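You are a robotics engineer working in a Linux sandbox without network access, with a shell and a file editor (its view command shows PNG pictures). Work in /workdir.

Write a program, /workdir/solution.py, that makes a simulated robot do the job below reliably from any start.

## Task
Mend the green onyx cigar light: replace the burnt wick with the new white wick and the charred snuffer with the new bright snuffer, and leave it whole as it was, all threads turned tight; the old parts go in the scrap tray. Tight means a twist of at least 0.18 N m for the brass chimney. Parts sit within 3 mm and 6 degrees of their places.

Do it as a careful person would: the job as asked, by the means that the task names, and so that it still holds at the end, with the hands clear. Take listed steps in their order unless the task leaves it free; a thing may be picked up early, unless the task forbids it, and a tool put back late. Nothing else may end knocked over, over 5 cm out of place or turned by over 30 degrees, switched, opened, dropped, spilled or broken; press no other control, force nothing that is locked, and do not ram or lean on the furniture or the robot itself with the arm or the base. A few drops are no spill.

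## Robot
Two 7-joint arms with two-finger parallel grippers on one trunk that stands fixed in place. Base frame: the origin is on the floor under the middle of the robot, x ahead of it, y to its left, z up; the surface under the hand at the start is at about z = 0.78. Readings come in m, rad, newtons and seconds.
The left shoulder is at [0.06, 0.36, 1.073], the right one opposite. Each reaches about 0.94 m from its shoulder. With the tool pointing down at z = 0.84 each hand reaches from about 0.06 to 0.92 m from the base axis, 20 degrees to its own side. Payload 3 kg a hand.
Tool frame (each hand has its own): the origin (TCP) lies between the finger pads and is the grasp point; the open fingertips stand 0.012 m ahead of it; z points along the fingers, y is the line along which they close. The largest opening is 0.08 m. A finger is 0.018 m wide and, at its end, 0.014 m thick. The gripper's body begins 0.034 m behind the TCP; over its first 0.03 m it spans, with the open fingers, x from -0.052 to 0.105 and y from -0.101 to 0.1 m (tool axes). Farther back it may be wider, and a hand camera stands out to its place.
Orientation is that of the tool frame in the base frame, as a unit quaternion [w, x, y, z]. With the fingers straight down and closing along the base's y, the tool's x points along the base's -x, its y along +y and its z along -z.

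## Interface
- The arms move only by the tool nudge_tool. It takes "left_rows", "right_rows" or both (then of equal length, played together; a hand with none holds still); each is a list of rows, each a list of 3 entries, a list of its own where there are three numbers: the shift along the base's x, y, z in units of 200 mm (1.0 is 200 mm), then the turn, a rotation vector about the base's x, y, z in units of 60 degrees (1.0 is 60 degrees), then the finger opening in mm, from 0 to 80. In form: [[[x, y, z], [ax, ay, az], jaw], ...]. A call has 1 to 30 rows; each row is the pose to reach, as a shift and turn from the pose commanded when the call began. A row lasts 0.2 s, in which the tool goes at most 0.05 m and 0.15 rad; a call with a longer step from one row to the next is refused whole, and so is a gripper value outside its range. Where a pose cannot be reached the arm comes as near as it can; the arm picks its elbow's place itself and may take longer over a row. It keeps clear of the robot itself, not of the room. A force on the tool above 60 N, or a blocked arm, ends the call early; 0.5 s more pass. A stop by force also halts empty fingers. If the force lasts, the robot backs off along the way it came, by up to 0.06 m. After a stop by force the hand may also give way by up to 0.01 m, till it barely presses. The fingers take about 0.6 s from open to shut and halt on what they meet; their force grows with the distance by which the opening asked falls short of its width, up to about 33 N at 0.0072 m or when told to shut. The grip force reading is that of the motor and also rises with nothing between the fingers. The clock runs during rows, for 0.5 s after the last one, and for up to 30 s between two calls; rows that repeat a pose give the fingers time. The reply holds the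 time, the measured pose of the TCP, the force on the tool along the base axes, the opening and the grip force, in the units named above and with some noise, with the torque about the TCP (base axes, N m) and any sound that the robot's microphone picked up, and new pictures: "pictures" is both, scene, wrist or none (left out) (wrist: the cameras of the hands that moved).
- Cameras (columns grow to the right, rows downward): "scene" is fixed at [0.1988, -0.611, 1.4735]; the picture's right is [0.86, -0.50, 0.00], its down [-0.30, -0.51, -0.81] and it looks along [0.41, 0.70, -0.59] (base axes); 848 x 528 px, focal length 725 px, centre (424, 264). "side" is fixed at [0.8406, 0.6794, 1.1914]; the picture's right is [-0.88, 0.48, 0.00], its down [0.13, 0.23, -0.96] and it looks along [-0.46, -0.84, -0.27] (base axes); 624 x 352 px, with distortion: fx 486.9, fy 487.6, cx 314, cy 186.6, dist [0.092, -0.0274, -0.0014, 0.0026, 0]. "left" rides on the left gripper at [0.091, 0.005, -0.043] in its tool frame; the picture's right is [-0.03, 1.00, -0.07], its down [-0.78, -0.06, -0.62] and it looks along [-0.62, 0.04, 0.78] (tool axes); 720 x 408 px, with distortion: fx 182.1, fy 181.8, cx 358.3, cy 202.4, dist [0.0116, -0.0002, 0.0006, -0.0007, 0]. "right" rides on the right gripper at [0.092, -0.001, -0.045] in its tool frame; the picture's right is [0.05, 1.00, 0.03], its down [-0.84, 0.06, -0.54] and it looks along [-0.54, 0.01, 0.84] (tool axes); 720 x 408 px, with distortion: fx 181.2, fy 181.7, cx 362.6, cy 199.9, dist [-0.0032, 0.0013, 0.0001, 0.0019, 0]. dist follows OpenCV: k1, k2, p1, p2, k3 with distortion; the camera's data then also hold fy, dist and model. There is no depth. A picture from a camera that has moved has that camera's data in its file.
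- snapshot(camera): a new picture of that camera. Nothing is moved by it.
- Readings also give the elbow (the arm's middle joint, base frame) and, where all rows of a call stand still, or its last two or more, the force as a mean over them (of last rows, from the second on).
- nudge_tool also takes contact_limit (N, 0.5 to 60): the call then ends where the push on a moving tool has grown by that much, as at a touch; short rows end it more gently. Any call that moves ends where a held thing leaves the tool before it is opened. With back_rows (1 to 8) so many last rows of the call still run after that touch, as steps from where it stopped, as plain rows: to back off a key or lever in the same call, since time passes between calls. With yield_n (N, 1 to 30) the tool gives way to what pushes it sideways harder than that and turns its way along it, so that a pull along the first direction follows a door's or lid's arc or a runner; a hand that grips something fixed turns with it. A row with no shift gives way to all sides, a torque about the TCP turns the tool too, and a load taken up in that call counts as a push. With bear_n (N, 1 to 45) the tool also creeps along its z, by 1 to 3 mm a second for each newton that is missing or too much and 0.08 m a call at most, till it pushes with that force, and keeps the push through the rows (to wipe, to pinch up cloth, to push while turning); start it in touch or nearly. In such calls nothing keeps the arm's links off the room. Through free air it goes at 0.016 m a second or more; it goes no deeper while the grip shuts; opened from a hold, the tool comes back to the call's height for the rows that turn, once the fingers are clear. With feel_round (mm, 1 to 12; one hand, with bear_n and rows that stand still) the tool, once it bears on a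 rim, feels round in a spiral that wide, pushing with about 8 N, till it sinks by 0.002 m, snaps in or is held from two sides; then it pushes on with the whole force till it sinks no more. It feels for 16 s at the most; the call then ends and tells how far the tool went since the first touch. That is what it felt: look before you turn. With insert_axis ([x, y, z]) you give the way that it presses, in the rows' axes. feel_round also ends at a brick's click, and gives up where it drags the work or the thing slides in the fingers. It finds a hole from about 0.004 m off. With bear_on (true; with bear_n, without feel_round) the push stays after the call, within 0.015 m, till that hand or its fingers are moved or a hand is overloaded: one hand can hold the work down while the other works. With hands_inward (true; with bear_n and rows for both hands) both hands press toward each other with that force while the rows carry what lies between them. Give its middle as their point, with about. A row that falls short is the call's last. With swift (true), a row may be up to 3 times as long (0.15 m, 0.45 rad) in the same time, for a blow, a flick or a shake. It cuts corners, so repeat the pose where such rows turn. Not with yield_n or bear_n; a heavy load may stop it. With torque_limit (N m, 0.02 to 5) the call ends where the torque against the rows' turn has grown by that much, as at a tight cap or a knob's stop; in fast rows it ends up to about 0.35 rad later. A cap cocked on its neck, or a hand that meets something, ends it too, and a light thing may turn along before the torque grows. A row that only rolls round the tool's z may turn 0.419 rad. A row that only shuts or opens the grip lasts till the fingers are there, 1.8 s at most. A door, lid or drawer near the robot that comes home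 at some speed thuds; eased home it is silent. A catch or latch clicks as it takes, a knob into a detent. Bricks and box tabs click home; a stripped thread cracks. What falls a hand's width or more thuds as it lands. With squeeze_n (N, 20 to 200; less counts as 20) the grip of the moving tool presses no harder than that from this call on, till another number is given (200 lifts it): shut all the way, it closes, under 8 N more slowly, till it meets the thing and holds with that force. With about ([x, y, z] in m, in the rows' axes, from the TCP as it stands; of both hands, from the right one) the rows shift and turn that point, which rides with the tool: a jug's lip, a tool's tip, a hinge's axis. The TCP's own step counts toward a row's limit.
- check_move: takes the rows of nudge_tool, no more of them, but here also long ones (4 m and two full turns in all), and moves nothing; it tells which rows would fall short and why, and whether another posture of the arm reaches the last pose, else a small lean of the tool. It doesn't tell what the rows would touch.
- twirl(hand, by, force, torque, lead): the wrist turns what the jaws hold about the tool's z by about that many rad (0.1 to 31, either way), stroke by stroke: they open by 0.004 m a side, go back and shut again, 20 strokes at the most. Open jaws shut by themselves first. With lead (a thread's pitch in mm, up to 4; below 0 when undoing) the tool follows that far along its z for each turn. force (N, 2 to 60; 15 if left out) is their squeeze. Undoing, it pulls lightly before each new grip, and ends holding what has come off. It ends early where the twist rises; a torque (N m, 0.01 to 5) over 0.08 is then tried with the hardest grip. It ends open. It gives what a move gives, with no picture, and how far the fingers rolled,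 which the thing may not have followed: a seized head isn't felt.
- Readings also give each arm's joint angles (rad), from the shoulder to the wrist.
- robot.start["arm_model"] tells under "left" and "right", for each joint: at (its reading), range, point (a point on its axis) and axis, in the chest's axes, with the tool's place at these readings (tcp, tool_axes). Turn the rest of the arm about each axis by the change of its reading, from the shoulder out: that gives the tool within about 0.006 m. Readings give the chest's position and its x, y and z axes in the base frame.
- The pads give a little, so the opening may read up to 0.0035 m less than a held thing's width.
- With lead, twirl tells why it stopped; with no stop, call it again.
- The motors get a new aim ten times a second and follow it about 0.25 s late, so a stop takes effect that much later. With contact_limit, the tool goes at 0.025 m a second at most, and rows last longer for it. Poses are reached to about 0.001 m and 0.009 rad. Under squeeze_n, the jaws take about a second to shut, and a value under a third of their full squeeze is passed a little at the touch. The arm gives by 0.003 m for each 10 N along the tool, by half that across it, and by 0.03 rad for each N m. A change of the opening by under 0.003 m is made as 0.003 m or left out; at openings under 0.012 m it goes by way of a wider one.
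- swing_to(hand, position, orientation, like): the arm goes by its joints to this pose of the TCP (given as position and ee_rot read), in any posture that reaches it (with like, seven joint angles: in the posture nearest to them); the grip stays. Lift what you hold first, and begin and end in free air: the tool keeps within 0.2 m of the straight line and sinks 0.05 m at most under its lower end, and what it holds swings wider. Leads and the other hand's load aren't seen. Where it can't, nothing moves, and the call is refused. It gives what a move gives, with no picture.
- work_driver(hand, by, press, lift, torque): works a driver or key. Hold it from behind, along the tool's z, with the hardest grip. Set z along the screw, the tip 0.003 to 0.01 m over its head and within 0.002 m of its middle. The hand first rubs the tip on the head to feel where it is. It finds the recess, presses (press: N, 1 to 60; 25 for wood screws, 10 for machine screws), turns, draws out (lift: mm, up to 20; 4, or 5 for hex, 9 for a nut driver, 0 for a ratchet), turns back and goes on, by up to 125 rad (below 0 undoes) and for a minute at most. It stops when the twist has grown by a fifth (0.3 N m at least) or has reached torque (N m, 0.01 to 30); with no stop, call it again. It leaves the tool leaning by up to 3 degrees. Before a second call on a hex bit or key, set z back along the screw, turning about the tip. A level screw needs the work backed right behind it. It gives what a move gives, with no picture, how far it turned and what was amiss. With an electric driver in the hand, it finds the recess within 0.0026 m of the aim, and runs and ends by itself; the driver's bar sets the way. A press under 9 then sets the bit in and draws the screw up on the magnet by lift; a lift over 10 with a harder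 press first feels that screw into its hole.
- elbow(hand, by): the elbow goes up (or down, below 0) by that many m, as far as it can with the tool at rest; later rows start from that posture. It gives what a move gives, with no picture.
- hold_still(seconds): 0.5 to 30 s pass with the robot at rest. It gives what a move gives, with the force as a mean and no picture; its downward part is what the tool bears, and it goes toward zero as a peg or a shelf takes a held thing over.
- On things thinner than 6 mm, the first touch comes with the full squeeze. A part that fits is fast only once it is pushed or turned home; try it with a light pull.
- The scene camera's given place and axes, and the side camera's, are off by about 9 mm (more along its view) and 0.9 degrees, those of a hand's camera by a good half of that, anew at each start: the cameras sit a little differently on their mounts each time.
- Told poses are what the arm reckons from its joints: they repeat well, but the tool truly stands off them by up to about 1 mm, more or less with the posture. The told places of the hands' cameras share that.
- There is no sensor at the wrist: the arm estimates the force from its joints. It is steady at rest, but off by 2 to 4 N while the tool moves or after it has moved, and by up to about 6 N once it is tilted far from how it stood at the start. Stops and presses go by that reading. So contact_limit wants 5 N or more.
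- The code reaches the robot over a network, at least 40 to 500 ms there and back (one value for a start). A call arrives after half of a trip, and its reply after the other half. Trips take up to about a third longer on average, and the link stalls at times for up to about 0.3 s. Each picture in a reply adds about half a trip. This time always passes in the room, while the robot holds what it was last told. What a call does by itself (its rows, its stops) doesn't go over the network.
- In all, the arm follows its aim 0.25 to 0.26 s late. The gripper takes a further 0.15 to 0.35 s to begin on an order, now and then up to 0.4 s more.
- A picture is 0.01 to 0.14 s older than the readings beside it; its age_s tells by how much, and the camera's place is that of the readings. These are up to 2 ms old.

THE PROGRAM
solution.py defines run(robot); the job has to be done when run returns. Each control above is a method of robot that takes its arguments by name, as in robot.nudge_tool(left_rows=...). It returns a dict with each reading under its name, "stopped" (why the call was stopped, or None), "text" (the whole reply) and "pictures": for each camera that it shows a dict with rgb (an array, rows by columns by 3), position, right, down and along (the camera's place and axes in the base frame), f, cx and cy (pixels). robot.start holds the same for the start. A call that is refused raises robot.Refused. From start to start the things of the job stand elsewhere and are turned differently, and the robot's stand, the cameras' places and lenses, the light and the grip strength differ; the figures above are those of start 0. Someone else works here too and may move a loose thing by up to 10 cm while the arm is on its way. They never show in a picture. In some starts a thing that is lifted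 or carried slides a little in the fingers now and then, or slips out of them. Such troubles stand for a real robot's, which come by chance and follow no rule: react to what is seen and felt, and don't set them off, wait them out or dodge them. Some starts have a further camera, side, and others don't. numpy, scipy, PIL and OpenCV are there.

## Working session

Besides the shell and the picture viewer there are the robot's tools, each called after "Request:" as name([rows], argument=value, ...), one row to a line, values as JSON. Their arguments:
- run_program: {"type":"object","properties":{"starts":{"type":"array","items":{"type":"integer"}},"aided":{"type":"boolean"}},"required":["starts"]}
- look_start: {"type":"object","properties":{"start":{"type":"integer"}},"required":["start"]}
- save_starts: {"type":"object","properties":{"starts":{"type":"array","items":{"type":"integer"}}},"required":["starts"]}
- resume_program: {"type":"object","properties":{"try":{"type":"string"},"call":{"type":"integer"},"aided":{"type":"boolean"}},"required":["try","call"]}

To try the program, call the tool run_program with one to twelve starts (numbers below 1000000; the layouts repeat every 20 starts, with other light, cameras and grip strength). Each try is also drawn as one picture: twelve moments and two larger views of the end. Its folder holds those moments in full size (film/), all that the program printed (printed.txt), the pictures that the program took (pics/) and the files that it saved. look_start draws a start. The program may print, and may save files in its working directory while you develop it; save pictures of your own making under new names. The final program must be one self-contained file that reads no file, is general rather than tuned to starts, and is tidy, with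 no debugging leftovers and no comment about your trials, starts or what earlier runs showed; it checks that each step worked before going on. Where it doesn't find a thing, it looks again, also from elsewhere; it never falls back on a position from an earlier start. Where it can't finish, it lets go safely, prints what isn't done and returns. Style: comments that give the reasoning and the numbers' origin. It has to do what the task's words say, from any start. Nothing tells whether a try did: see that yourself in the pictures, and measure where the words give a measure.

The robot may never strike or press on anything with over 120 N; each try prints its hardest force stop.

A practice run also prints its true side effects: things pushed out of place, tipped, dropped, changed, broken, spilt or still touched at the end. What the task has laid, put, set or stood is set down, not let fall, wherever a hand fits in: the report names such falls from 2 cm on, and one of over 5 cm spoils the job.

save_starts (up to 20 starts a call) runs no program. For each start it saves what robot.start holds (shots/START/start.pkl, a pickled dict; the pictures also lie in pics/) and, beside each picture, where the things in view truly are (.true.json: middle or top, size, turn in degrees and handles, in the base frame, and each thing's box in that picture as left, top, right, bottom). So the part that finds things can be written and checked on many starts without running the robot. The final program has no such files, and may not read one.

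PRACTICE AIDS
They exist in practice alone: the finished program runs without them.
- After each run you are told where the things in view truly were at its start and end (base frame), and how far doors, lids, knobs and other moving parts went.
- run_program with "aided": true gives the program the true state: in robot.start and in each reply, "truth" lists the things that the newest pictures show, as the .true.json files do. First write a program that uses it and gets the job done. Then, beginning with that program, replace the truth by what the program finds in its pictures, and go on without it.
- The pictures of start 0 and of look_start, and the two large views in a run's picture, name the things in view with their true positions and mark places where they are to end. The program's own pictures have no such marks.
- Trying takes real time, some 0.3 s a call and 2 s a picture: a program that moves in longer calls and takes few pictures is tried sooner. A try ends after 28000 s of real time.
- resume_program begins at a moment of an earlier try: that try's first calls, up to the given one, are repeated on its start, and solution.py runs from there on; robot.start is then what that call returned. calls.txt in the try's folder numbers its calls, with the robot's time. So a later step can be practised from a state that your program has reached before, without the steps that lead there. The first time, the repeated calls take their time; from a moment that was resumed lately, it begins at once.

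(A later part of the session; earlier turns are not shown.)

```bash
cd /workdir; cat src/70_job.py
```

```text
# ----------------------------------------------------------------- the job

class Job:
    HOVER = 0.03        # m between the TCP and a part for the last look
    STROKE = 4.4        # rad: the wrist's range, less 0.65 at either stop
    TWIST = 0.27        # N m: half as much again as is asked for, for the reading's error
    DETOUR = 7          # what a change of hands or a second grip is worth in the planner's costs
    TRIES = 7

    def __init__(self, robot):
        self.rig, self.bench = Rig(robot), Bench()
        self.eyes = Lookout(self.rig, self.bench)
        self.pulls = 0

    # --- taking

    def plan(self, part, planner):
        """The least cost that the planner finds, then that hand and its way (None: no way).

        The right hand does the work unless the left is much better placed.
        """
        best = np.inf, None
        for hand, handicap in zip(self.rig.hands, (0, self.DETOUR)):
            if handicap + 2 < best[0]:
                cost, *way = planner(Space(self.bench, hand, part, others=[]))
                log("plan", part.name, hand.name, cost)  # DEV
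                if cost + handicap < best[0]:
                    best = cost + handicap, (hand, *way)
        return best

    def plan_take(self, part, goals):
        """The cost, and the hand, tool pose and grip, of taking a part to one of the goals.

        For a snuffer that has to be pulled off, a pose for the other hand comes last.
        """
        fixed, places = part in self.bench.stack, goals(self.bench, part)

        def planner(space):
            put_cost = lru_cache(lambda grip: plan_put(space, grip, places)[0])
            if fixed and part.lathe is SNUFFER:
                return plan_pull(self.bench, space.hand, part, knob_grips(part, self.pulls), put_cost)
            pitches = (0,) if fixed and part.lathe is CHIMNEY else PITCHES
            return plan_pick(space, part, side_grips(part, pitches), put_cost)

        return self.plan(part, planner)

    def approach(self, part, grips):
        """Brings a hand over a part on the lighter; returns the hand, its pose there, the grip."""
        _, choice = self.plan(part, lambda space: plan_pick(space, part, grips, lambda grip: 0))
        if not choice:
            raise Trouble(f"no hand can get at the {part.name}")
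        hand, pose, grip = choice
        return hand, self.hover(hand, part, pose, grip.opening), grip

    def hover(self, hand, part, pose, opening, views=()):
        """Goes to just above a grip and looks again; returns the grip as it is then."""
        grip = part.pose.inverse() * pose
        if not hand.mount:
            self.eyes.survey(hand)
        hand.jaw = opening
        self.eyes.use(hand).travel(pose + (part.top + self.HOVER - pose.p[2]) * Z)
        if part in self.bench.stack:
            self.eyes.refit_lighter(self.eyes.lighter_views + [hand.look()])
            self.eyes.lighter_views = []
        else:
            self.eyes.confirm(part, [*views, hand.look()])
        return part.pose * grip

    def close_on(self, hand, part, pose, grip):
        if hand.feel(pose) > 0.002:
            raise Trouble(f"the fingers met something on the way to the {part.name}")
        off = (hand.pose.p - pose.p) / MM  # DEV
        hand.set_jaw(0)
        log("grip", part.name, hand.name, "pitch", angle_between(-pose.axis, part.pose.axis) / DEG, "off", off, "gap", (hand.gap - grip.width) / MM, hand.reading("contact_force"), "G", hand.reading("gripper_force"))  # DEV
        if not grip.least < hand.gap < grip.width + 0.002:
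            raise Trouble(f"the fingers did not close on the {part.name}")

    def pull_off(self, hand, hold):
        """Pulls the snuffer off while the other hand holds the chimney down.

        The snuffer's catch may be several times stronger than the lighter's weight.
        """
        other, chimney = hand.other, self.bench.chimney
        back, grip = hold + -0.06 * hold.axis, side_grips(chimney)[0]
        other.jaw = grip.opening
        self.pulls += 1
        Space(self.bench, other).travel(back)
        try:
            self.close_on(other, chimney, hold, grip)
            self.rig.push({hand: Z, other: -Z}, "pop")
            if hand.feel(hand.pose + 0.012 * Z, 0) > 0.003 or hand.gap < 0.005:
                raise Trouble("the snuffer did not come off")
        finally:
            other.set_jaw(grip.opening)
            other.go(back)

    def stroke(self, hand, point, sense, squeeze):
        """Grips the chimney anew at point and turns it one stroke in (sense 1) or out (-1)."""
        hand.set_jaw(side_grips(self.bench.chimney)[0].opening)
        hand.roll(-sense * self.STROKE / 2 - hand.wrist)
        hand.go(Pose(point, tool_down(hand.pose.yaw)))
        hand.set_jaw(0, squeeze)
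        hand.roll(sense * self.STROKE, -sense * self.lead(self.STROKE))

    def lead(self, angle):
        """How far the chimney travels while it is turned by this angle."""
        return min(angle / (2 * np.pi), THREAD_TURNS) * THREAD_PITCH * self.bench.lighter.scale

    def unscrew(self, hand):
        """Turns the chimney till it can be lifted without the lighter, which weighs some 7 N."""
        start = hand.pose.p
        for turned in np.arange(12) * self.STROKE:
            self.stroke(hand, start + self.lead(turned) * Z, -1, 200)
            if turned + self.STROKE > 2 * np.pi * THREAD_TURNS:
                hand.go(hand.pose)
                down, force = hand.pose, hand.reading("contact_force")[2]
                hand.go(down + 0.004 * Z, MM)
                log("lift", hand.reading("contact_force")[2] - force, force)  # DEV
                if hand.reading("contact_force")[2] > force - 2.5:
                    return
                hand.go(down, MM)
        raise Trouble("the chimney did not come off")

    def take(self, part, goals, detours=2):
        """Takes a part up with a hand that can bring it to one of the goals; returns the hand.

        A part that lies awkwardly is first moved to a free spot, and stood up if it can be.
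        """
        if part in self.bench.stack:
            return self.lift(part, self.plan_take(part, goals)[1])
        views, looker = self.eyes.locate(part)
        if part.pose.tilt > 150 * DEG:      # no hand can turn it right over, so it is laid down first
            part.pose, lying = part.end_for_end().pose, partial(parking_goals, tilts=(90, 60))
            self.set_down(self.lift(part, self.plan_take(part, lying)[1], views, looker), part, lying)
            views, looker = self.eyes.locate(part)
        cost, choice = self.plan_take(part, goals)
        if detours and cost > self.DETOUR + 2:
            first_cost, first = self.plan_take(part, parking_goals)
            pinch_cost, pinch = self.plan(part, lambda space: plan_pinch(space, part))
            if pinch_cost + self.DETOUR < first_cost:
                first_cost, first = pinch_cost, pinch
            if first_cost + self.DETOUR < cost:
                hand = self.lift(part, first, views, looker)
                self.set_down(hand, part, partial(staging_goals, hand=hand, goals=goals))
                return self.take(part, goals, detours - 1)
        return self.lift(part, choice, views, looker)

    def lift(self, part, choice, views=(), looker=None):
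        """Grips a part as planned and raises it clear; returns the hand."""
        if not choice:
            raise Trouble(f"no hand can get at the {part.name}")
        bench, fixed = self.bench, part in self.bench.stack
        hand, pose, grip, *holds = choice
        pose, *holds = (part.pose.inverse() * each for each in (pose, *holds))
        if looker is hand.other:        # the two arms' reckonings differ by a millimetre or two
            views, _ = self.eyes.locate(part, (hand, looker))
        pose = self.hover(hand, part, part.pose * pose, grip.opening, views)
        self.close_on(hand, part, pose, grip)
        load, gap = squeezed(part.at(hand.pose.inverse() * part.pose)), hand.gap
        if holds:
            self.pull_off(hand, part.pose * holds[0])
        elif fixed and part is bench.chimney:
            self.unscrew(hand)
        rise = 0.012 + (bench.summit(part) - load.at(hand.pose * load.pose).underside) * fixed
        if hand.feel(hand.pose + max(rise, 0.002) * Z, 0) > 0.003:
            raise Trouble(f"the {part.name} is stuck")
        hand.load, hand.load_gap, part.pose = load, gap, None
        if fixed:
            bench.stack.remove(part)
        return hand

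    # --- putting

    def carry(self, hand, part, goals, over):
        """Brings the held part to just above the best goal; returns the tool's pose there."""
        space, grip = self.eyes.use(hand), Grip(hand.load.pose.inverse(), hand.load_gap, 0)
        _, poses = plan_put(space, grip, goals(self.bench, part))
        if not poses:
            raise Trouble(f"the {hand.name} hand cannot put the {part.name} there")
        above = space.travel(*[pose + over * Z for pose in poses])
        if hand.gap < 0.0015:
            raise Dropped("the fingers have closed on nothing")
        return above + -over * Z

    def withdraw(self, hand, top):
        """Opens the fingers a little and raises them above the height top."""
        hand.load = None
        hand.set_jaw(max(hand.jaw, hand.gap + 0.01))
        hand.go(hand.pose + max(top + self.HOVER - hand.pose.p[2], 0) * Z, 0.01)

    def set_down(self, hand, part, goals):
        """Lowers the held part at one of the goals till it touches, and lets it go.

        An early touch means that something is in the way; if it comes just as
        early in the next place, the part has slid down in the fingers.
        """
        bench, before = self.bench, 0.0
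        for _ in range(4):
            pose = self.carry(hand, part, goals, 0.035)
            if goals is tray_goals and self.eyes.tray_has_moved(hand):
                pose = self.carry(hand, part, goals, 0.035)
            hand.look()  # DEV
            log("held", part.name, err(hand.held()))  # DEV
            early = hand.feel(pose + -0.003 * Z, 0.012) - 0.003
            log("set down", early / MM, hand.reading("contact_force"))  # DEV
            if early < 0.006:
                break
            if abs(early - before) < 0.003:
                bench.felt.pop()
                break
            bench.felt.append(hand.held().middle)
            before = early
            hand.go(pose + 0.04 * Z)
        else:
            raise Trouble(f"there is no free place for the {part.name}")
        part.pose = hand.held().pose + -early * Z
        self.withdraw(hand, part.top)
        self.eyes.confirm(part, [hand.look()])

    def shift(self, part, goals):
        self.set_down(self.take(part, goals), part, goals)

    def insert(self, hand, part):
        bench = self.bench
        depth = bench.summit() - bench.seated(part).underside
        pose = self.carry(hand, part, seat_goals, depth + Hand.SLIDE + 0.007)
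        if abs(hand.gap - hand.load_gap) > 0.002:
            raise Trouble(f"the {part.name} has slid in the fingers")
        self.eyes.lighter_views = []
        hand.look()  # DEV
        log("held", part.name, err(hand.held()))  # DEV
        hand.go(pose + (depth + 0.003) * Z)
        if hand.feel(pose + -0.006 * Z, 0.022) < 0.0015:
            hand.feel(pose + (depth + 0.012) * Z, 0)
            raise Moved("nothing was felt where the seat should be")
        deep_enough = pose.p[2] + (part.proud + 2) * part.scale
        log("insert", part.name, (hand.pose.p - pose.p) / MM, hand.reading("contact_force"))  # DEV
        if hand.pose.p[2] > deep_enough:
            hand.move([hand.pose], bear_n=8, feel_round=4, insert_axis=[0, 0, -1])
            log("felt", (hand.pose.p - pose.p) / MM)  # DEV
        if hand.pose.p[2] > deep_enough:
            hand.feel(pose + (depth + 0.012) * Z, 0)
            raise Trouble(f"the {part.name} did not go in")
        bench.stack.append(part)
        part.pose = bench.seated(part).pose + part.proud * part.scale * Z
        self.withdraw(hand, part.top)

    def tighten(self):
        """Screws the chimney down with a light grip, then tries it with a firm one.

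        Its knurl has flats, over which the pads lose and regain their hold, so
        the slow turn spans a whole flat (30 degrees). The torque has to rise
        three times running, as a single rise may be an error of the reading.
        """
        chimney = self.bench.chimney
        hand, start, grip = self.approach(chimney, side_grips(chimney, (0,)))
        self.close_on(hand, chimney, start, grip)
        whole = 2 * np.pi * THREAD_TURNS
        end = start.p + (self.bench.seated(chimney).pose.p - chimney.pose.p) * Z
        for turned in np.arange(10) * self.STROKE:
            self.stroke(hand, np.maximum(start.p - self.lead(turned) * Z, end), 1, 20)
            log("stroke", hand.reading("contact_force"), hand.reading("wrist_torque")[2])  # DEV
            if turned + self.STROKE > whole:
                hand.set_jaw(grip.opening)
                hand.roll(-hand.wrist)
                hand.go(Pose(end, tool_down(hand.pose.yaw)))
                hand.set_jaw(0, 40)
                if all(hand.roll(angle, step=0.015, torque_limit=self.TWIST) for angle in (0.7, 0.2, 0.1)):
                    log("tight", hand.wrist, hand.reading("gripper_force"))  # DEV
                    self.withdraw(hand, chimney.top)
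                    return
        raise Trouble("the chimney did not become tight")

    def press(self, snuffer):
        """Presses the snuffer home, with the fingertips on its dome to both sides of the knob."""
        hand, pose, grip = self.approach(snuffer, knob_grips(snuffer, False))
        hand.feel(pose + 0.002 * Z)
        hand.set_jaw(grip.width + 0.002)
        hand.feel(pose + -0.007 * Z)
        self.rig.push({hand: -Z}, "snap")
        self.withdraw(hand, snuffer.top)

    # --- the steps; each does only what is still to be done

    def scrap(self, part):
        if not self.bench.in_tray(part):
            self.shift(part, tray_goals)
        if not self.bench.in_tray(part):
            raise Trouble(f"the {part.name} did not stay in the tray")

    def park(self, part):
        if part in self.bench.stack:
            self.shift(part, parking_goals)

    def mount(self, part):
        bench = self.bench
        if not bench.sits(part, home=False):
            self.park(part)
            if not self.eyes.lighter_views:
                self.eyes.inspect(part)
            seat = bench.seated(part); log("absent", part.name, [round(match(fit([seat.at(seat.pose + r * Z)], self.eyes.lighter_views, bench.things(part), 0.002, 0.002, (0.05, 0.05, 0)), self.eyes.lighter_views, bench.things(part)), 2) for r in (0, .004, .008)])  # DEV
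            self.rig.sounds = ""
            self.insert(self.take(part, seat_goals), part)
        if part is bench.chimney:
            self.tighten()
        if part is bench.new_snuffer and "snap" not in self.rig.sounds:
            self.press(part)
        self.eyes.look_at_seat(part)
        if not bench.sits(part):
            raise Trouble(f"the {part.name} does not sit right")
        if part is bench.new_snuffer and "snap" not in self.rig.sounds:
            raise Trouble("the snuffer did not snap home")

    def review(self, part):
        """Looks at an old part once more: it or the tray may have been moved since."""
        _, hand = self.eyes.locate(part)
        self.eyes.tray_has_moved(hand)
        self.scrap(part)

    # --- trying again

    def free_hands(self, part):
        """Sets down what is still held and raises the hands clear of the work."""
        for hand in self.rig.hands:
            if hand.load:
                self.set_down(hand, part, parking_goals)
            elif hand.aim is not hand.rest:
                self.withdraw(hand, self.bench.summit())

    def recover(self, part, trouble):
        """Frees the hands and finds out whether the part is on the lighter."""
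        self.free_hands(part)
        if isinstance(trouble, Moved):
            self.eyes.find_things()
        if part.pose and np.linalg.norm(self.bench.lighter.inner(part.middle)[:2]) < ONYX_HALF / 2:
            self.eyes.look_at_seat(part)
        if part not in self.bench.stack:
            self.eyes.locate(part)

    def persist(self, step, part):
        trouble = None
        for _ in range(self.TRIES):
            try:
                if trouble:
                    self.recover(part, trouble)
                return step(part)
            except Trouble as new_trouble:
                trouble = new_trouble
            log("TROUBLE", trouble)  # DEV
            print(f"Trouble with the {part.name}: {trouble}.")
            for hand in self.rig.hands:
                if not isinstance(trouble, (Dropped, Moved)):
                    hand.mishaps.append(hand.aim)
                elif hand.load and isinstance(trouble, Dropped):
                    part.pose, hand.load = hand.held().pose, None
        raise trouble

    def run(self):
        bench = self.bench
        steps = [(self.scrap, bench.old_snuffer), (self.park, bench.chimney),
                 (self.park, bench.collar), (self.scrap, bench.old_wick),
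                 (self.mount, bench.new_wick), (self.mount, bench.collar),
                 (self.mount, bench.chimney), (self.mount, bench.new_snuffer),
                 (self.review, bench.old_snuffer), (self.review, bench.old_wick)]
        try:
            self.eyes.find_board()
            self.eyes.find_things()
            while steps:
                step, part = steps[0]
                try:
                    self.persist(step, part)
                except Trouble:
                    self.free_hands(part)
                    # A lost old part does not hold up the mending; it is sought again last.
                    if step != self.scrap or part in bench.stack:
                        raise
                del steps[0]
        except Trouble as trouble:
            print(f"Stopped, as {trouble}. Not done:",
                  ", ".join(f"{step.__name__} the {part.name}" for step, part in steps))
        for hand in sorted(self.rig.hands, key=lambda hand: -hand.pose.p[2]):
            if hand.aim is not hand.rest:
                with contextlib.suppress(Trouble):
                    Space(bench, hand).travel(hand.rest)


def run(robot):
    Job(robot).run()
```

```bash
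cd /workdir; cat src/10_geometry.py src/20_arm.py src/30_shapes.py src/35_kit.py
```

```text
import contextlib
import copy
import itertools
from functools import cached_property, lru_cache, partial

import cv2
import numpy as np
from scipy.optimize import least_squares
from scipy.spatial import cKDTree
from scipy.spatial.transform import Rotation

MM = 0.001
DEG = np.pi / 180
X, Y, Z = np.eye(3)


class Trouble(Exception):
    """A step did not work; it may be tried again after a fresh look."""


class Refusal(Trouble):
    """The robot would not or could not make a move."""


class Dropped(Trouble):
    """What the hand held is no longer in it."""


class Moved(Trouble):
    """The work place has to be looked over anew."""


# ---------------------------------------------------------------- geometry

def unit(v):
    v = np.asarray(v, float)
    return v / np.maximum(np.linalg.norm(v, axis=-1, keepdims=True), 1e-12)


def turn(vector):
    """The rotation matrix of a rotation vector."""
    return cv2.Rodrigues(np.asarray(vector, float))[0]


def turn_vector(matrix):
    return Rotation.from_matrix(matrix).as_rotvec()


def angle_between(a, b):
    return float(np.arctan2(np.linalg.norm(np.cross(a, b)), np.dot(a, b)))


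def shortest_turn(a, b):
    """The rotation vector that takes direction a to direction b."""
    axis = np.cross(a, b)
    if np.linalg.norm(axis) < 1e-9:
        axis = np.cross(a, X if abs(a[0]) < 0.9 else Y)
    return unit(axis) * angle_between(a, b)


def heading(azimuth):
    return np.array([np.cos(azimuth), np.sin(azimuth), 0.0])


def grid(*ranges):
    """All combinations of the given coordinates, one to a row."""
    return np.stack(np.meshgrid(*ranges, indexing="ij"), -1).reshape(-1, len(ranges))


class Pose:
    """A frame: its origin p and its axes, the columns of R."""

    def __init__(self, p=(0, 0, 0), R=np.eye(3)):
        self.p = np.array(p, float)
        self.R = np.array(R, float)

    def __mul__(self, other):
        return Pose(self.p + self.R @ other.p, self.R @ other.R)

    def __add__(self, shift):
        return Pose(self.p + shift, self.R)

    def inverse(self):
        return Pose(-self.R.T @ self.p, self.R.T)

    def outer(self, points):
        """Points given in this frame, in the frame around it."""
        return np.asarray(points) @ self.R.T + self.p

    def inner(self, points):
        """Points given in the frame around this one, in this frame."""
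        return (np.asarray(points) - self.p) @ self.R

    @property
    def axis(self):
        return self.R[:, 2]

    @property
    def tilt(self):
        return angle_between(self.axis, Z)

    @property
    def yaw(self):
        return float(np.arctan2(self.R[1, 0], self.R[0, 0]))


def tool_down(azimuth, lean=0.0, sideways=0.0):
    """Tool axes with the fingers down and the hand's camera toward azimuth.

    With lean above 0 the wrist leans toward that azimuth, which lowers the
    camera; sideways rocks the hand along its closing line.
    """
    return (turn(Z * azimuth) @ turn(Y * lean) @ turn(X * sideways)
            @ np.diag([1.0, -1.0, -1.0]))


def between(a, b, step=0.04, whole_turns=0):
    """Poses on the straight way from a to b, each one row of nudge_tool apart.

    The tool's z swings the short way while the tool rolls about it; the roll
    may take the long way round (whole_turns), away from the wrist's stop.
    """
    swing = shortest_turn(a.axis, b.axis)
    rest = (turn(swing) @ a.R).T @ b.R
    roll = np.arctan2(rest[1, 0], rest[0, 0]) + 2 * np.pi * whole_turns
    # A row may turn by 0.15 rad; the two turns can add up.
    count = int(np.ceil(max(np.linalg.norm(b.p - a.p) / step,
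                            (np.linalg.norm(swing) + abs(roll)) / 0.145, 1)))
    return [Pose(a.p + t * (b.p - a.p), turn(t * swing) @ a.R @ turn(t * roll * Z))
            for t in np.arange(1, count + 1) / count]


# -------------------------------------------------------------- kinematics

class Arm:
    """The joints of one arm: which poses it reaches, and in what posture."""

    LIMIT_MARGIN = 0.10     # rad that every joint keeps from its stops
    LINK_RADIUS = 0.075     # m: half the forearm's thickness, and a little more

    def __init__(self, model, chest):
        self.zero = np.array(model["at"])
        self.low, self.high = np.array(model["range"]).T
        self.points = chest.outer(model["point"])
        self.axes = unit(np.array(model["axis"]) @ chest.R.T)
        self.tool = chest * Pose(model["tcp"], np.array(model["tool_axes"]).T)
        self.cross = np.array([np.cross(np.eye(3), axis) for axis in self.axes])
        self.shoulder = self.points[0]

    def forward(self, q):
        """For rows of joint angles: TCPs, tool axes, joint points, joint axes."""
        R, shift = np.tile(np.eye(3), (len(q), 1, 1)), np.zeros((len(q), 3))
        points, axes = [], []
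        for i, K in enumerate(self.cross):
            points.append(R @ self.points[i] + shift)
            axes.append(R @ self.axes[i])
            angle = (q[:, i] - self.zero[i])[:, None, None]
            R = R @ (np.eye(3) + np.sin(angle) * K + (1 - np.cos(angle)) * (K @ K))
            shift = points[-1] - R @ self.points[i]
        return R @ self.tool.p + shift, R @ self.tool.R, np.stack(points, 1), np.stack(axes, 1)

    def _step(self, q, p, R, ease=0.0):
        """One damped least-squares step toward p, R; also how far off q was.

        With ease, the spare freedom is spent on lowering the strain.
        """
        tcp, tool, points, axes = self.forward(q)
        lever = 0.3     # m: weighs a turn against a shift
        error = np.hstack([p - tcp, lever * turn_vector(R @ tool.transpose(0, 2, 1))])
        Jt = np.concatenate([np.cross(axes, tcp[:, None] - points), lever * axes], 2)
        J = Jt.transpose(0, 2, 1)
        drift = np.clip(-ease * (self._strains(q + 1e-4) - self._strains(q)) / 1e-4, -0.3, 0.3)
        wanted = error[..., None] - J @ drift[..., None]
        dq = drift + (Jt @ np.linalg.solve(J @ Jt + 2e-4 * np.eye(6), wanted))[..., 0]
        dq /= np.maximum(1, np.abs(dq).max(1, keepdims=True) / 0.6)
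        return np.clip(q + dq, self.low, self.high), np.linalg.norm(error, axis=1)

    def _room(self, q):
        """How far each joint may still go. Straight moves roll the forearm by 2.2 rad at most."""
        room = np.minimum(q - self.low, self.high - q)
        room[..., 4] = 2.2 - abs(q[..., 4])
        return room

    def _strains(self, q):
        """A cost for each joint: nearness to a stop, a dropped elbow, a rolled forearm."""
        return (4 * np.maximum(0.6 - self._room(q), 0) ** 2
                + np.array([0, 0, 0.5, 0, 0.05, 0, 0]) * q ** 2)

    def strain(self, q):
        return self._strains(q).sum(-1)

    def _sound(self, q):
        """Off the stops, and bent at the elbow (it is straight at 0.47 rad)."""
        return (self._room(q).min(1) > self.LIMIT_MARGIN) & (q[:, 3] > 0.75)

    def postures(self, poses):
        """The easiest posture for each pose and its strain (inf: out of reach)."""
        wrists = [(0.0, 0.8), (1.4, 1.3), (-1.4, 1.3)]     # first guesses for joints 5 and 6
        p = np.repeat([pose.p for pose in poses], len(wrists), 0)
        R = np.repeat([pose.R for pose in poses], len(wrists), 0)
        q = np.array([[0, 0.3, 0, 1.9, a, b, 0] for a, b in wrists] * len(poses))
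        reach = p - 0.2 * R[:, :, 2] - self.shoulder
        q[:, 0] = np.arctan2(reach[:, 1], reach[:, 0]) * self.axes[0, 2]
        middle = (self.low[6] + self.high[6]) / 2
        for i in range(32):
            if i % 4 == 0 and i < 16:
                # Let the last joint take up the roll at once, by either way round.
                _, tool, _, axes = self.forward(q)
                rest = tool.transpose(0, 2, 1) @ R
                roll = np.arctan2(rest[:, 1, 0] - rest[:, 0, 1], rest[:, 0, 0] + rest[:, 1, 1])
                q[:, 6] += roll * (axes[:, 6] * tool[:, :, 2]).sum(1)
                q[:, 6] = (q[:, 6] - middle + np.pi) % (2 * np.pi) + middle - np.pi
            q, error = self._step(q, p, R, ease=0.3 if i < 27 else 0.0)
        strain = np.where((error < MM) & self._sound(q), self.strain(q), np.inf)
        best = strain.reshape(len(poses), -1).argmin(1) + np.arange(len(poses)) * len(wrists)
        return q[best], strain[best]

    def follow(self, q, path):
        """The postures along a path from q, or None where the arm would jam."""
        q, postures = np.array([q]), []
        for pose in path:
            for _ in range(3):
                q, error = self._step(q, pose.p, pose.R)
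            if error[0] > 3 * MM or np.minimum(q - self.low, self.high - q).min() < 0.02:
                return None
            postures.append(q[0])
        return postures

    def links(self, q):
        """Centres of balls of LINK_RADIUS that cover the wrist and forearm."""
        points = self.forward(np.array([q]))[2][0]
        return points[5] + np.linspace(0, 1, 7)[:, None] * (points[3] - points[5])

    def cloud(self, q):
        """Points on those balls."""
        ball = self.LINK_RADIUS * unit(grid(*[(-1, 0, 1)] * 3))
        return np.vstack(self.links(q)[:, None] + ball)



# ------------------------------------------------------------------ shapes
# A shape gives its edges as an eye sees them (points and directions), tells
# which points it hides from an eye, and has a cloud of points on its surface.

def spaced(a, b, step):
    """Points about a step apart on the line from a to b, ends left out."""
    count = max(1, round(np.linalg.norm(np.subtract(b, a)) / step))
    return a + (np.arange(count)[:, None] + 0.5) / count * np.subtract(b, a)


def span_in_boxes(boxes, points, eye):
    """Where the line from each point (0) to the eye (1) enters and leaves each box."""
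    ways = (eye - points)[:, None, :, None]
    cuts = (boxes - points[:, None, :, None]) / np.where(abs(ways) < 1e-9, 1e-9, ways)
    return np.maximum(cuts.min(3).max(2), 0), np.minimum(cuts.max(3).min(2), 1)


class Boxes:
    """Upright boxes (x0, x1, y0, y1, z0, z1, in mm); with a step, their edges count."""

    def __init__(self, *boxes, step=None, spacing=6):
        self.boxes = np.array(boxes, float).reshape(-1, 3, 2)
        self.spacing = spacing
        self.corners = np.array([grid(*box) for box in self.boxes])
        lines = [(point, unit(b - a)) for corners in self.corners if step
                 for a, b in itertools.combinations(np.unique(corners, axis=0), 2)
                 if np.count_nonzero(a != b) == 1 for point in spaced(a, b, step)]
        self.lines = np.array(lines).reshape(-1, 2, 3)

    def edges(self, eye):
        return self.lines[:, 0], self.lines[:, 1]

    def hides(self, points, eye):
        enter, leave = span_in_boxes(self.boxes, points, eye)
        inside = np.where(leave < 1, leave - enter, 0)      # a camera looks out of its own box
        return inside.max(1) * np.linalg.norm(eye - points, axis=1) > 0.5

    def distances(self, points):
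        """From each box to the nearest of the points; below 0 where one is inside."""
        out = np.abs(points[:, None] - self.boxes.mean(2)) - np.ptp(self.boxes, axis=2) / 2
        return (np.linalg.norm(np.maximum(out, 0), axis=2)
                + np.minimum(out.max(2), 0)).min(0, initial=1000)

    @cached_property
    def cloud(self):
        skins = []
        for box in self.boxes:
            points = grid(*[np.linspace(a, b, int(np.ceil((b - a) / self.spacing)) + 1)
                            for a, b in box])
            skins.append(points[(points[:, :, None] == box).any((1, 2))])
        return np.vstack(skins)


class Lathe:
    """A body turned about z: (radius, height) corners in mm, bottom up and round."""

    CELL = 0.1      # mm: grain of the table that tells inside from outside

    def __init__(self, *outline, step=2.0):
        self.outline = np.array(outline, float)
        self.radius, self.top = self.outline.max(0)
        self.bounds = np.array([[[-self.radius, self.radius]] * 2
                                + [[self.outline[:, 1].min(), self.top]]])
        inside = np.zeros((int(self.top / self.CELL) + 2, int(1.5 * self.radius / self.CELL)), "u1")
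        cv2.fillPoly(inside, [np.round(self.outline / self.CELL).astype(np.int32)], 1)
        self.inside = cv2.erode(inside, np.ones((5, 5))) > 0    # its own skin hides nothing
        self.middle = self.CELL * np.average(np.arange(len(inside)),    # height of its centre of mass
                                             weights=inside @ np.arange(inside.shape[1]))

        sides = [(a, b) for a, b in zip(self.outline, np.roll(self.outline, -1, 0))
                 if a[0] + b[0] > 0]
        self.flanks = np.array([(*point, *unit(b - a)) for a, b in sides
                                if b[1] - a[1] > step / 2 for point in spaced(a, b, step)])
        # Points round each corner, with the normals of the two faces that meet there.
        self.rings = np.array([
            [b[0] * out + b[1] * Z] + [dz * out - dr * Z for dr, dz in (unit(b - a), unit(d - c))]
            for (a, b), (c, d) in zip(sides, sides[1:] + sides[:1]) if b[0] > 0
            for out in self._round(b[0], step)])
        self.cloud = np.array([r * out + z * Z for a, b in sides
                               for r, z in (a, *spaced(a, b, 5)[1:]) for out in self._round(r, 5)])

    @staticmethod
    def _round(radius, step):
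        """Directions to points a step apart on a circle."""
        count = int(2 * np.pi * radius / step) + 1
        return [heading(2 * np.pi * i / count) for i in range(count)]

    def edges(self, eye):
        # A corner shows where it is sharp (over 40 degrees) or where the outline runs along it.
        ring, before, after = self.rings.transpose(1, 0, 2)
        facing = sum(((eye - ring) * normal).sum(1) > 0 for normal in (before, after))
        ring = ring[(facing == 1) | (facing == 2) & ((before * after).sum(1) < np.cos(40 * DEG))]
        points, ways = [ring], [unit(np.cross(Z, ring))]
        # The line of sight grazes a flank where it is square to the normal (dz, -dr).
        r, z, dr, dz = self.flanks.T
        cosine = (r + dr / dz * (eye[2] - z)) / max(np.hypot(*eye[:2]), 1e-6)
        grazed = abs(cosine) < 1
        for side in (1, -1):
            angle = np.arctan2(eye[1], eye[0]) + side * np.arccos(np.clip(cosine, -1, 1))
            points.append(np.c_[r * np.cos(angle), r * np.sin(angle), z][grazed])
            ways.append(np.c_[dr * np.cos(angle), dr * np.sin(angle), dz][grazed])
        return np.vstack(points), np.vstack(ways)

    def hides(self, points, eye):
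        enter, leave = span_in_boxes(self.bounds, points, eye)
        hidden = (leave > enter)[:, 0]
        along = (enter + (leave - enter) * np.linspace(0.1, 0.98, 16) ** 1.5)[hidden]
        probes = points[hidden, None] + along[..., None] * (eye - points)[hidden, None]
        cells = np.array([probes[..., 2], np.hypot(probes[..., 0], probes[..., 1])]) / self.CELL
        hidden[hidden] = self.inside[tuple(cells.astype(int))].any(1)
        return hidden


class Thing:
    """Shapes that stand somewhere (pose; None while unknown) at some scale (m a mm)."""

    def __init__(self, name, *shapes, pose=None, scale=MM):
        self.name, self.shapes, self.pose, self.scale = name, shapes, pose, scale

    def at(self, pose, scale=None):
        """A copy of the thing in another place."""
        other = copy.copy(self)
        other.pose, other.scale = pose, scale or self.scale
        return other

    def outer(self, points):
        return self.pose.outer(self.scale * np.asarray(points))

    def inner(self, points):
        return self.pose.inner(points) / self.scale

    def cloud(self):
        return self.outer(np.vstack([shape.cloud for shape in self.shapes]))

    def hides(self, points, eye):
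        points, eye = self.inner(points), self.inner(eye)
        return np.any([shape.hides(points, eye) for shape in self.shapes], 0)

    def edges(self, eye, screens=()):
        """The edges that neither the thing itself nor a screen hides from the eye."""
        points, ways = map(np.vstack, zip(*[shape.edges(self.inner(eye)) for shape in self.shapes]))
        points, ways = self.outer(points), ways @ self.pose.R.T
        for screen in (self, *screens):
            seen = ~screen.hides(points, eye)
            points, ways = points[seen], ways[seen]
        return points, ways


@lru_cache(maxsize=None)
def gripper_boxes(gap):
    """The gripper in its tool frame with the fingers gap mm apart.

    The first six boxes are the fingers, which thicken toward their roots. The
    ends are as specified; the rest is measured in pictures of the hand.
    """
    fingers = [(-half, half, *sorted((side * gap / 2, side * (gap / 2 + thick))), z0, z1)
               for half, thick, z0, z1 in ((9, 14, -10, 12), (10, 20, -22, -10), (10.5, 26, -34, -22))
               for side in (1, -1)]
    return Boxes(*fingers,
                 (-15, 15, -101, 101, -60, -34), (-21, 21, -102, 102, -100, -50),    # body
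                 (-52, -20, -16, 16, -82, -44),                                      # plug box
                 (72, 108, -16, 16, -82, -44), (20, 80, -6, 6, -100, -66),           # camera
                 (-44, 44, -44, 44, -230, -100), (-30, 30, -88, 88, -155, -105),     # wrist
                 spacing=8)


def gripper(pose, gap):
    return Thing("gripper", gripper_boxes(round(gap / MM)), pose=pose)


# ----------------------------------------------------------------- the kit
# Sizes in mm, measured in close pictures, for a kit whose onyx foot is 80 mm
# wide. Kits differ by one scale, which the cameras find.

class Part(Thing):
    """A loose, round part of the lighter.

    seat: height of its foot over the board when it is in its place.
    grip: radius that the pads take, and the height under which they must not reach.
    rests: the tilts, in degrees, in which it can come to rest.
    tone: weights on the logarithms of red, green and blue that make it stand out.
    proud: how far above its seat it stays till it is screwed or pressed home.
    """

    def __init__(self, name, lathe, seat, grip, rests, tone, proud=0):
        super().__init__(name, lathe)
        self.lathe, self.seat, self.rests, self.tone = lathe, seat, rests, tone
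        self.grip_radius, self.grip_height = grip
        self.proud = proud

    @property
    def middle(self):
        return self.outer(self.lathe.middle * Z)

    @property
    def top(self):
        """The height of its highest point."""
        return self.cloud()[:, 2].max()

    @property
    def underside(self):
        """The height of its lowest point."""
        r, z = self.lathe.outline.T
        tilt = self.pose.tilt
        return self.pose.p[2] + self.scale * (z * np.cos(tilt) - r * np.sin(tilt)).min()

    def end_for_end(self):
        return self.at(self.pose * Pose(self.lathe.top * self.scale * Z, turn(np.pi * Y)))

    def resting(self, spot, tilt=0.0, azimuth=0.0):
        """A copy that rests with its middle over spot, its top tipped toward azimuth."""
        part = self.at(Pose(spot, turn(azimuth * Z) @ turn(tilt * Y)))
        return part.at(part.pose + (spot - np.array([*part.middle[:2], part.underside])))


BOARD_THICKNESS, FELT_LENGTH = 11.5, 392
BOARD_HALF = np.array([102.5, 201.5])
BOARD = (Boxes((-97.3, 97.3, -196, 196, 0, 0), step=8, spacing=400),             # felt
         Boxes(*[(x, x, -201.5, 201.5, -9, -3) for x in (-102.5, 102.5)],          # sides
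               *[(-102.5, 102.5, y, y, -9, -3) for y in (-201.5, 201.5)]),
         Boxes(*[(-37.3, -10.7, y, y + 26.6, 0, 34.5) for y in (-178, -117)], step=5))   # blocks
LIGHTER_ON_BOARD = np.array([48, 0, 0])
ONYX_HALF, ONYX_TOP, NECK_TOP = 40, 22, 68
LIGHTER = (Boxes((-40, 40, -40, 40, 0, ONYX_TOP), step=5),
           Boxes(*[(x, x + 21, y, y + 21, 0, 9) for x in (-48, 27) for y in (-48, 27)]),    # cleats
           Boxes((-3.5, 3.5, -26.5, -15.5, 57, 83.5), spacing=3),                           # flint wheel
           Lathe((0, 22), (28.5, 22), (28.5, 24), (25, 24), (25, 54), (26, 54), (26, 57),
                 (14, 60), (11, 61), (11, 68), (5.4, 68), (5.4, 40), (0, 40), step=2.5))
TRAY_HALF, TRAY_FLOOR = np.array([44.5, 59.5]), 4
TRAY = (Boxes(*[(*sorted((side * 44.5, side * 47.5)), -50, 50, 17, 17) for side in (1, -1)],
              *[(-35, 35, *sorted((side * 59.5, side * 62.5)), 17, 17) for side in (1, -1)], step=5),)
WICK = Lathe((0, 0), (2.2, 0), (2.2, 24), (3.8, 24), (4.7, 25.5), (4.7, 33.8), (7.6, 33.8),
             (7.6, 36.6), (5, 36.6), (5, 48), (2.2, 48), (2.2, 58.5), (0, 58.5))
COLLAR = Lathe((5.6, 0), (9, 0), (9, 13), (5.6, 13))
CHIMNEY = Lathe((11.5, 0), (14, 0), (14, 26), (14.6, 26), (14.6, 38), (11.5, 38))
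SNUFFER = Lathe((0, 0), (9.8, 0), (11, 1.2), (11, 6.6), (14.2, 6.6), (14.1, 14), (12.3, 18.5),
                (7.5, 21.6), (2.6, 23.8), (5.7, 27.3), (5.7, 31.2), (2.5, 33.7), (0, 33.7))
KNOB_RADIUS, KNOB_HEIGHT = 5.6, 29.4
THREAD_PITCH, THREAD_TURNS = 1.5, 3.3
BRASS, SOOT, STEEL = (0.5, 0.5, -1), (-0.3, -0.7, 0), (0, 0, 1)


class Bench:
    """The things of the job, where they were last seen."""

    def __init__(self):
        self.board, self.tray = Thing("board", *BOARD), Thing("scrap tray", *TRAY)
        self.lighter = Thing("lighter", *LIGHTER)
        self.collar = Part("collar", COLLAR, 70, (9, 2.5), (0, 90), STEEL)
        self.chimney = Part("chimney", CHIMNEY, 61, (14.6, 26), (0, 90), BRASS, 5.5)
        self.old_wick, self.new_wick = (
            Part(name, WICK, 33.4, (5, 37.8), (0, 90), tone)
            for name, tone in (("burnt wick", SOOT), ("white wick", BRASS)))
        self.old_snuffer, self.new_snuffer = (
            Part(name, SNUFFER, 92.6, (14.2, 6.5), (0, 57, 90, 117), tone, 2)
            for name, tone in (("charred snuffer", SOOT), ("bright snuffer", BRASS)))
        self.parts = [self.old_wick, self.collar, self.chimney, self.old_snuffer,
                      self.new_wick, self.new_snuffer]
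        self.stack = self.parts[:4]     # what is on the lighter, from the bottom up
        self.felt = []                  # points where something unseen was touched

    def things(self, *but):
        return [thing for thing in (self.board, self.lighter, self.tray, *self.parts)
                if thing.pose and thing.name not in [other.name for other in but]]

    def seated(self, part):
        return part.at(self.lighter.pose + self.lighter.scale * part.seat * Z)

    def sits(self, part, home=True):
        """Whether a part is in its seat; unless home, it may still stand proud of it."""
        if part not in self.stack:
            return False
        off = part.middle - self.seated(part).middle
        off[2] -= 0 if home else np.clip(off[2], 0, part.proud * part.scale)
        return np.linalg.norm(off) < 3 * MM and part.pose.tilt < 6 * DEG

    def summit(self, but=None):
        """The height of the lighter's middle: its neck, or the highest part on it."""
        return max([self.lighter.outer(NECK_TOP * Z)[2]]
                   + [part.top for part in self.stack if part is not but])

    def in_tray(self, part):
        return part not in self.stack and (abs(self.tray.inner(part.cloud())[:, :2]) < TRAY_HALF).all()

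    def set_lighter(self, pose, scale):
        """Moves the lighter along with what is on it."""
        before = self.lighter.at(self.lighter.pose)
        self.lighter.pose = pose
        for thing in (self.lighter, *self.parts):
            thing.scale = scale
        for part in self.stack:
            part.pose = (Pose(self.lighter.outer(before.inner(part.pose.p)), part.pose.R)
                         if part.pose else self.seated(part).pose)

    def floor(self, points):
        """The height of what lies under each point: table, board, tray or onyx."""
        heights = np.full(np.shape(points)[:-1], self.board.outer(-BOARD_THICKNESS * Z)[2])
        for thing, half, top in ((self.board, BOARD_HALF, 0), (self.tray, TRAY_HALF, TRAY_FLOOR),
                                 (self.lighter, ONYX_HALF, ONYX_TOP)):
            if thing.pose:
                over = (abs(thing.inner(points)[..., :2]) <= half).all(-1)
                heights = np.where(over, thing.outer(top * Z)[2], heights)
        return heights
```

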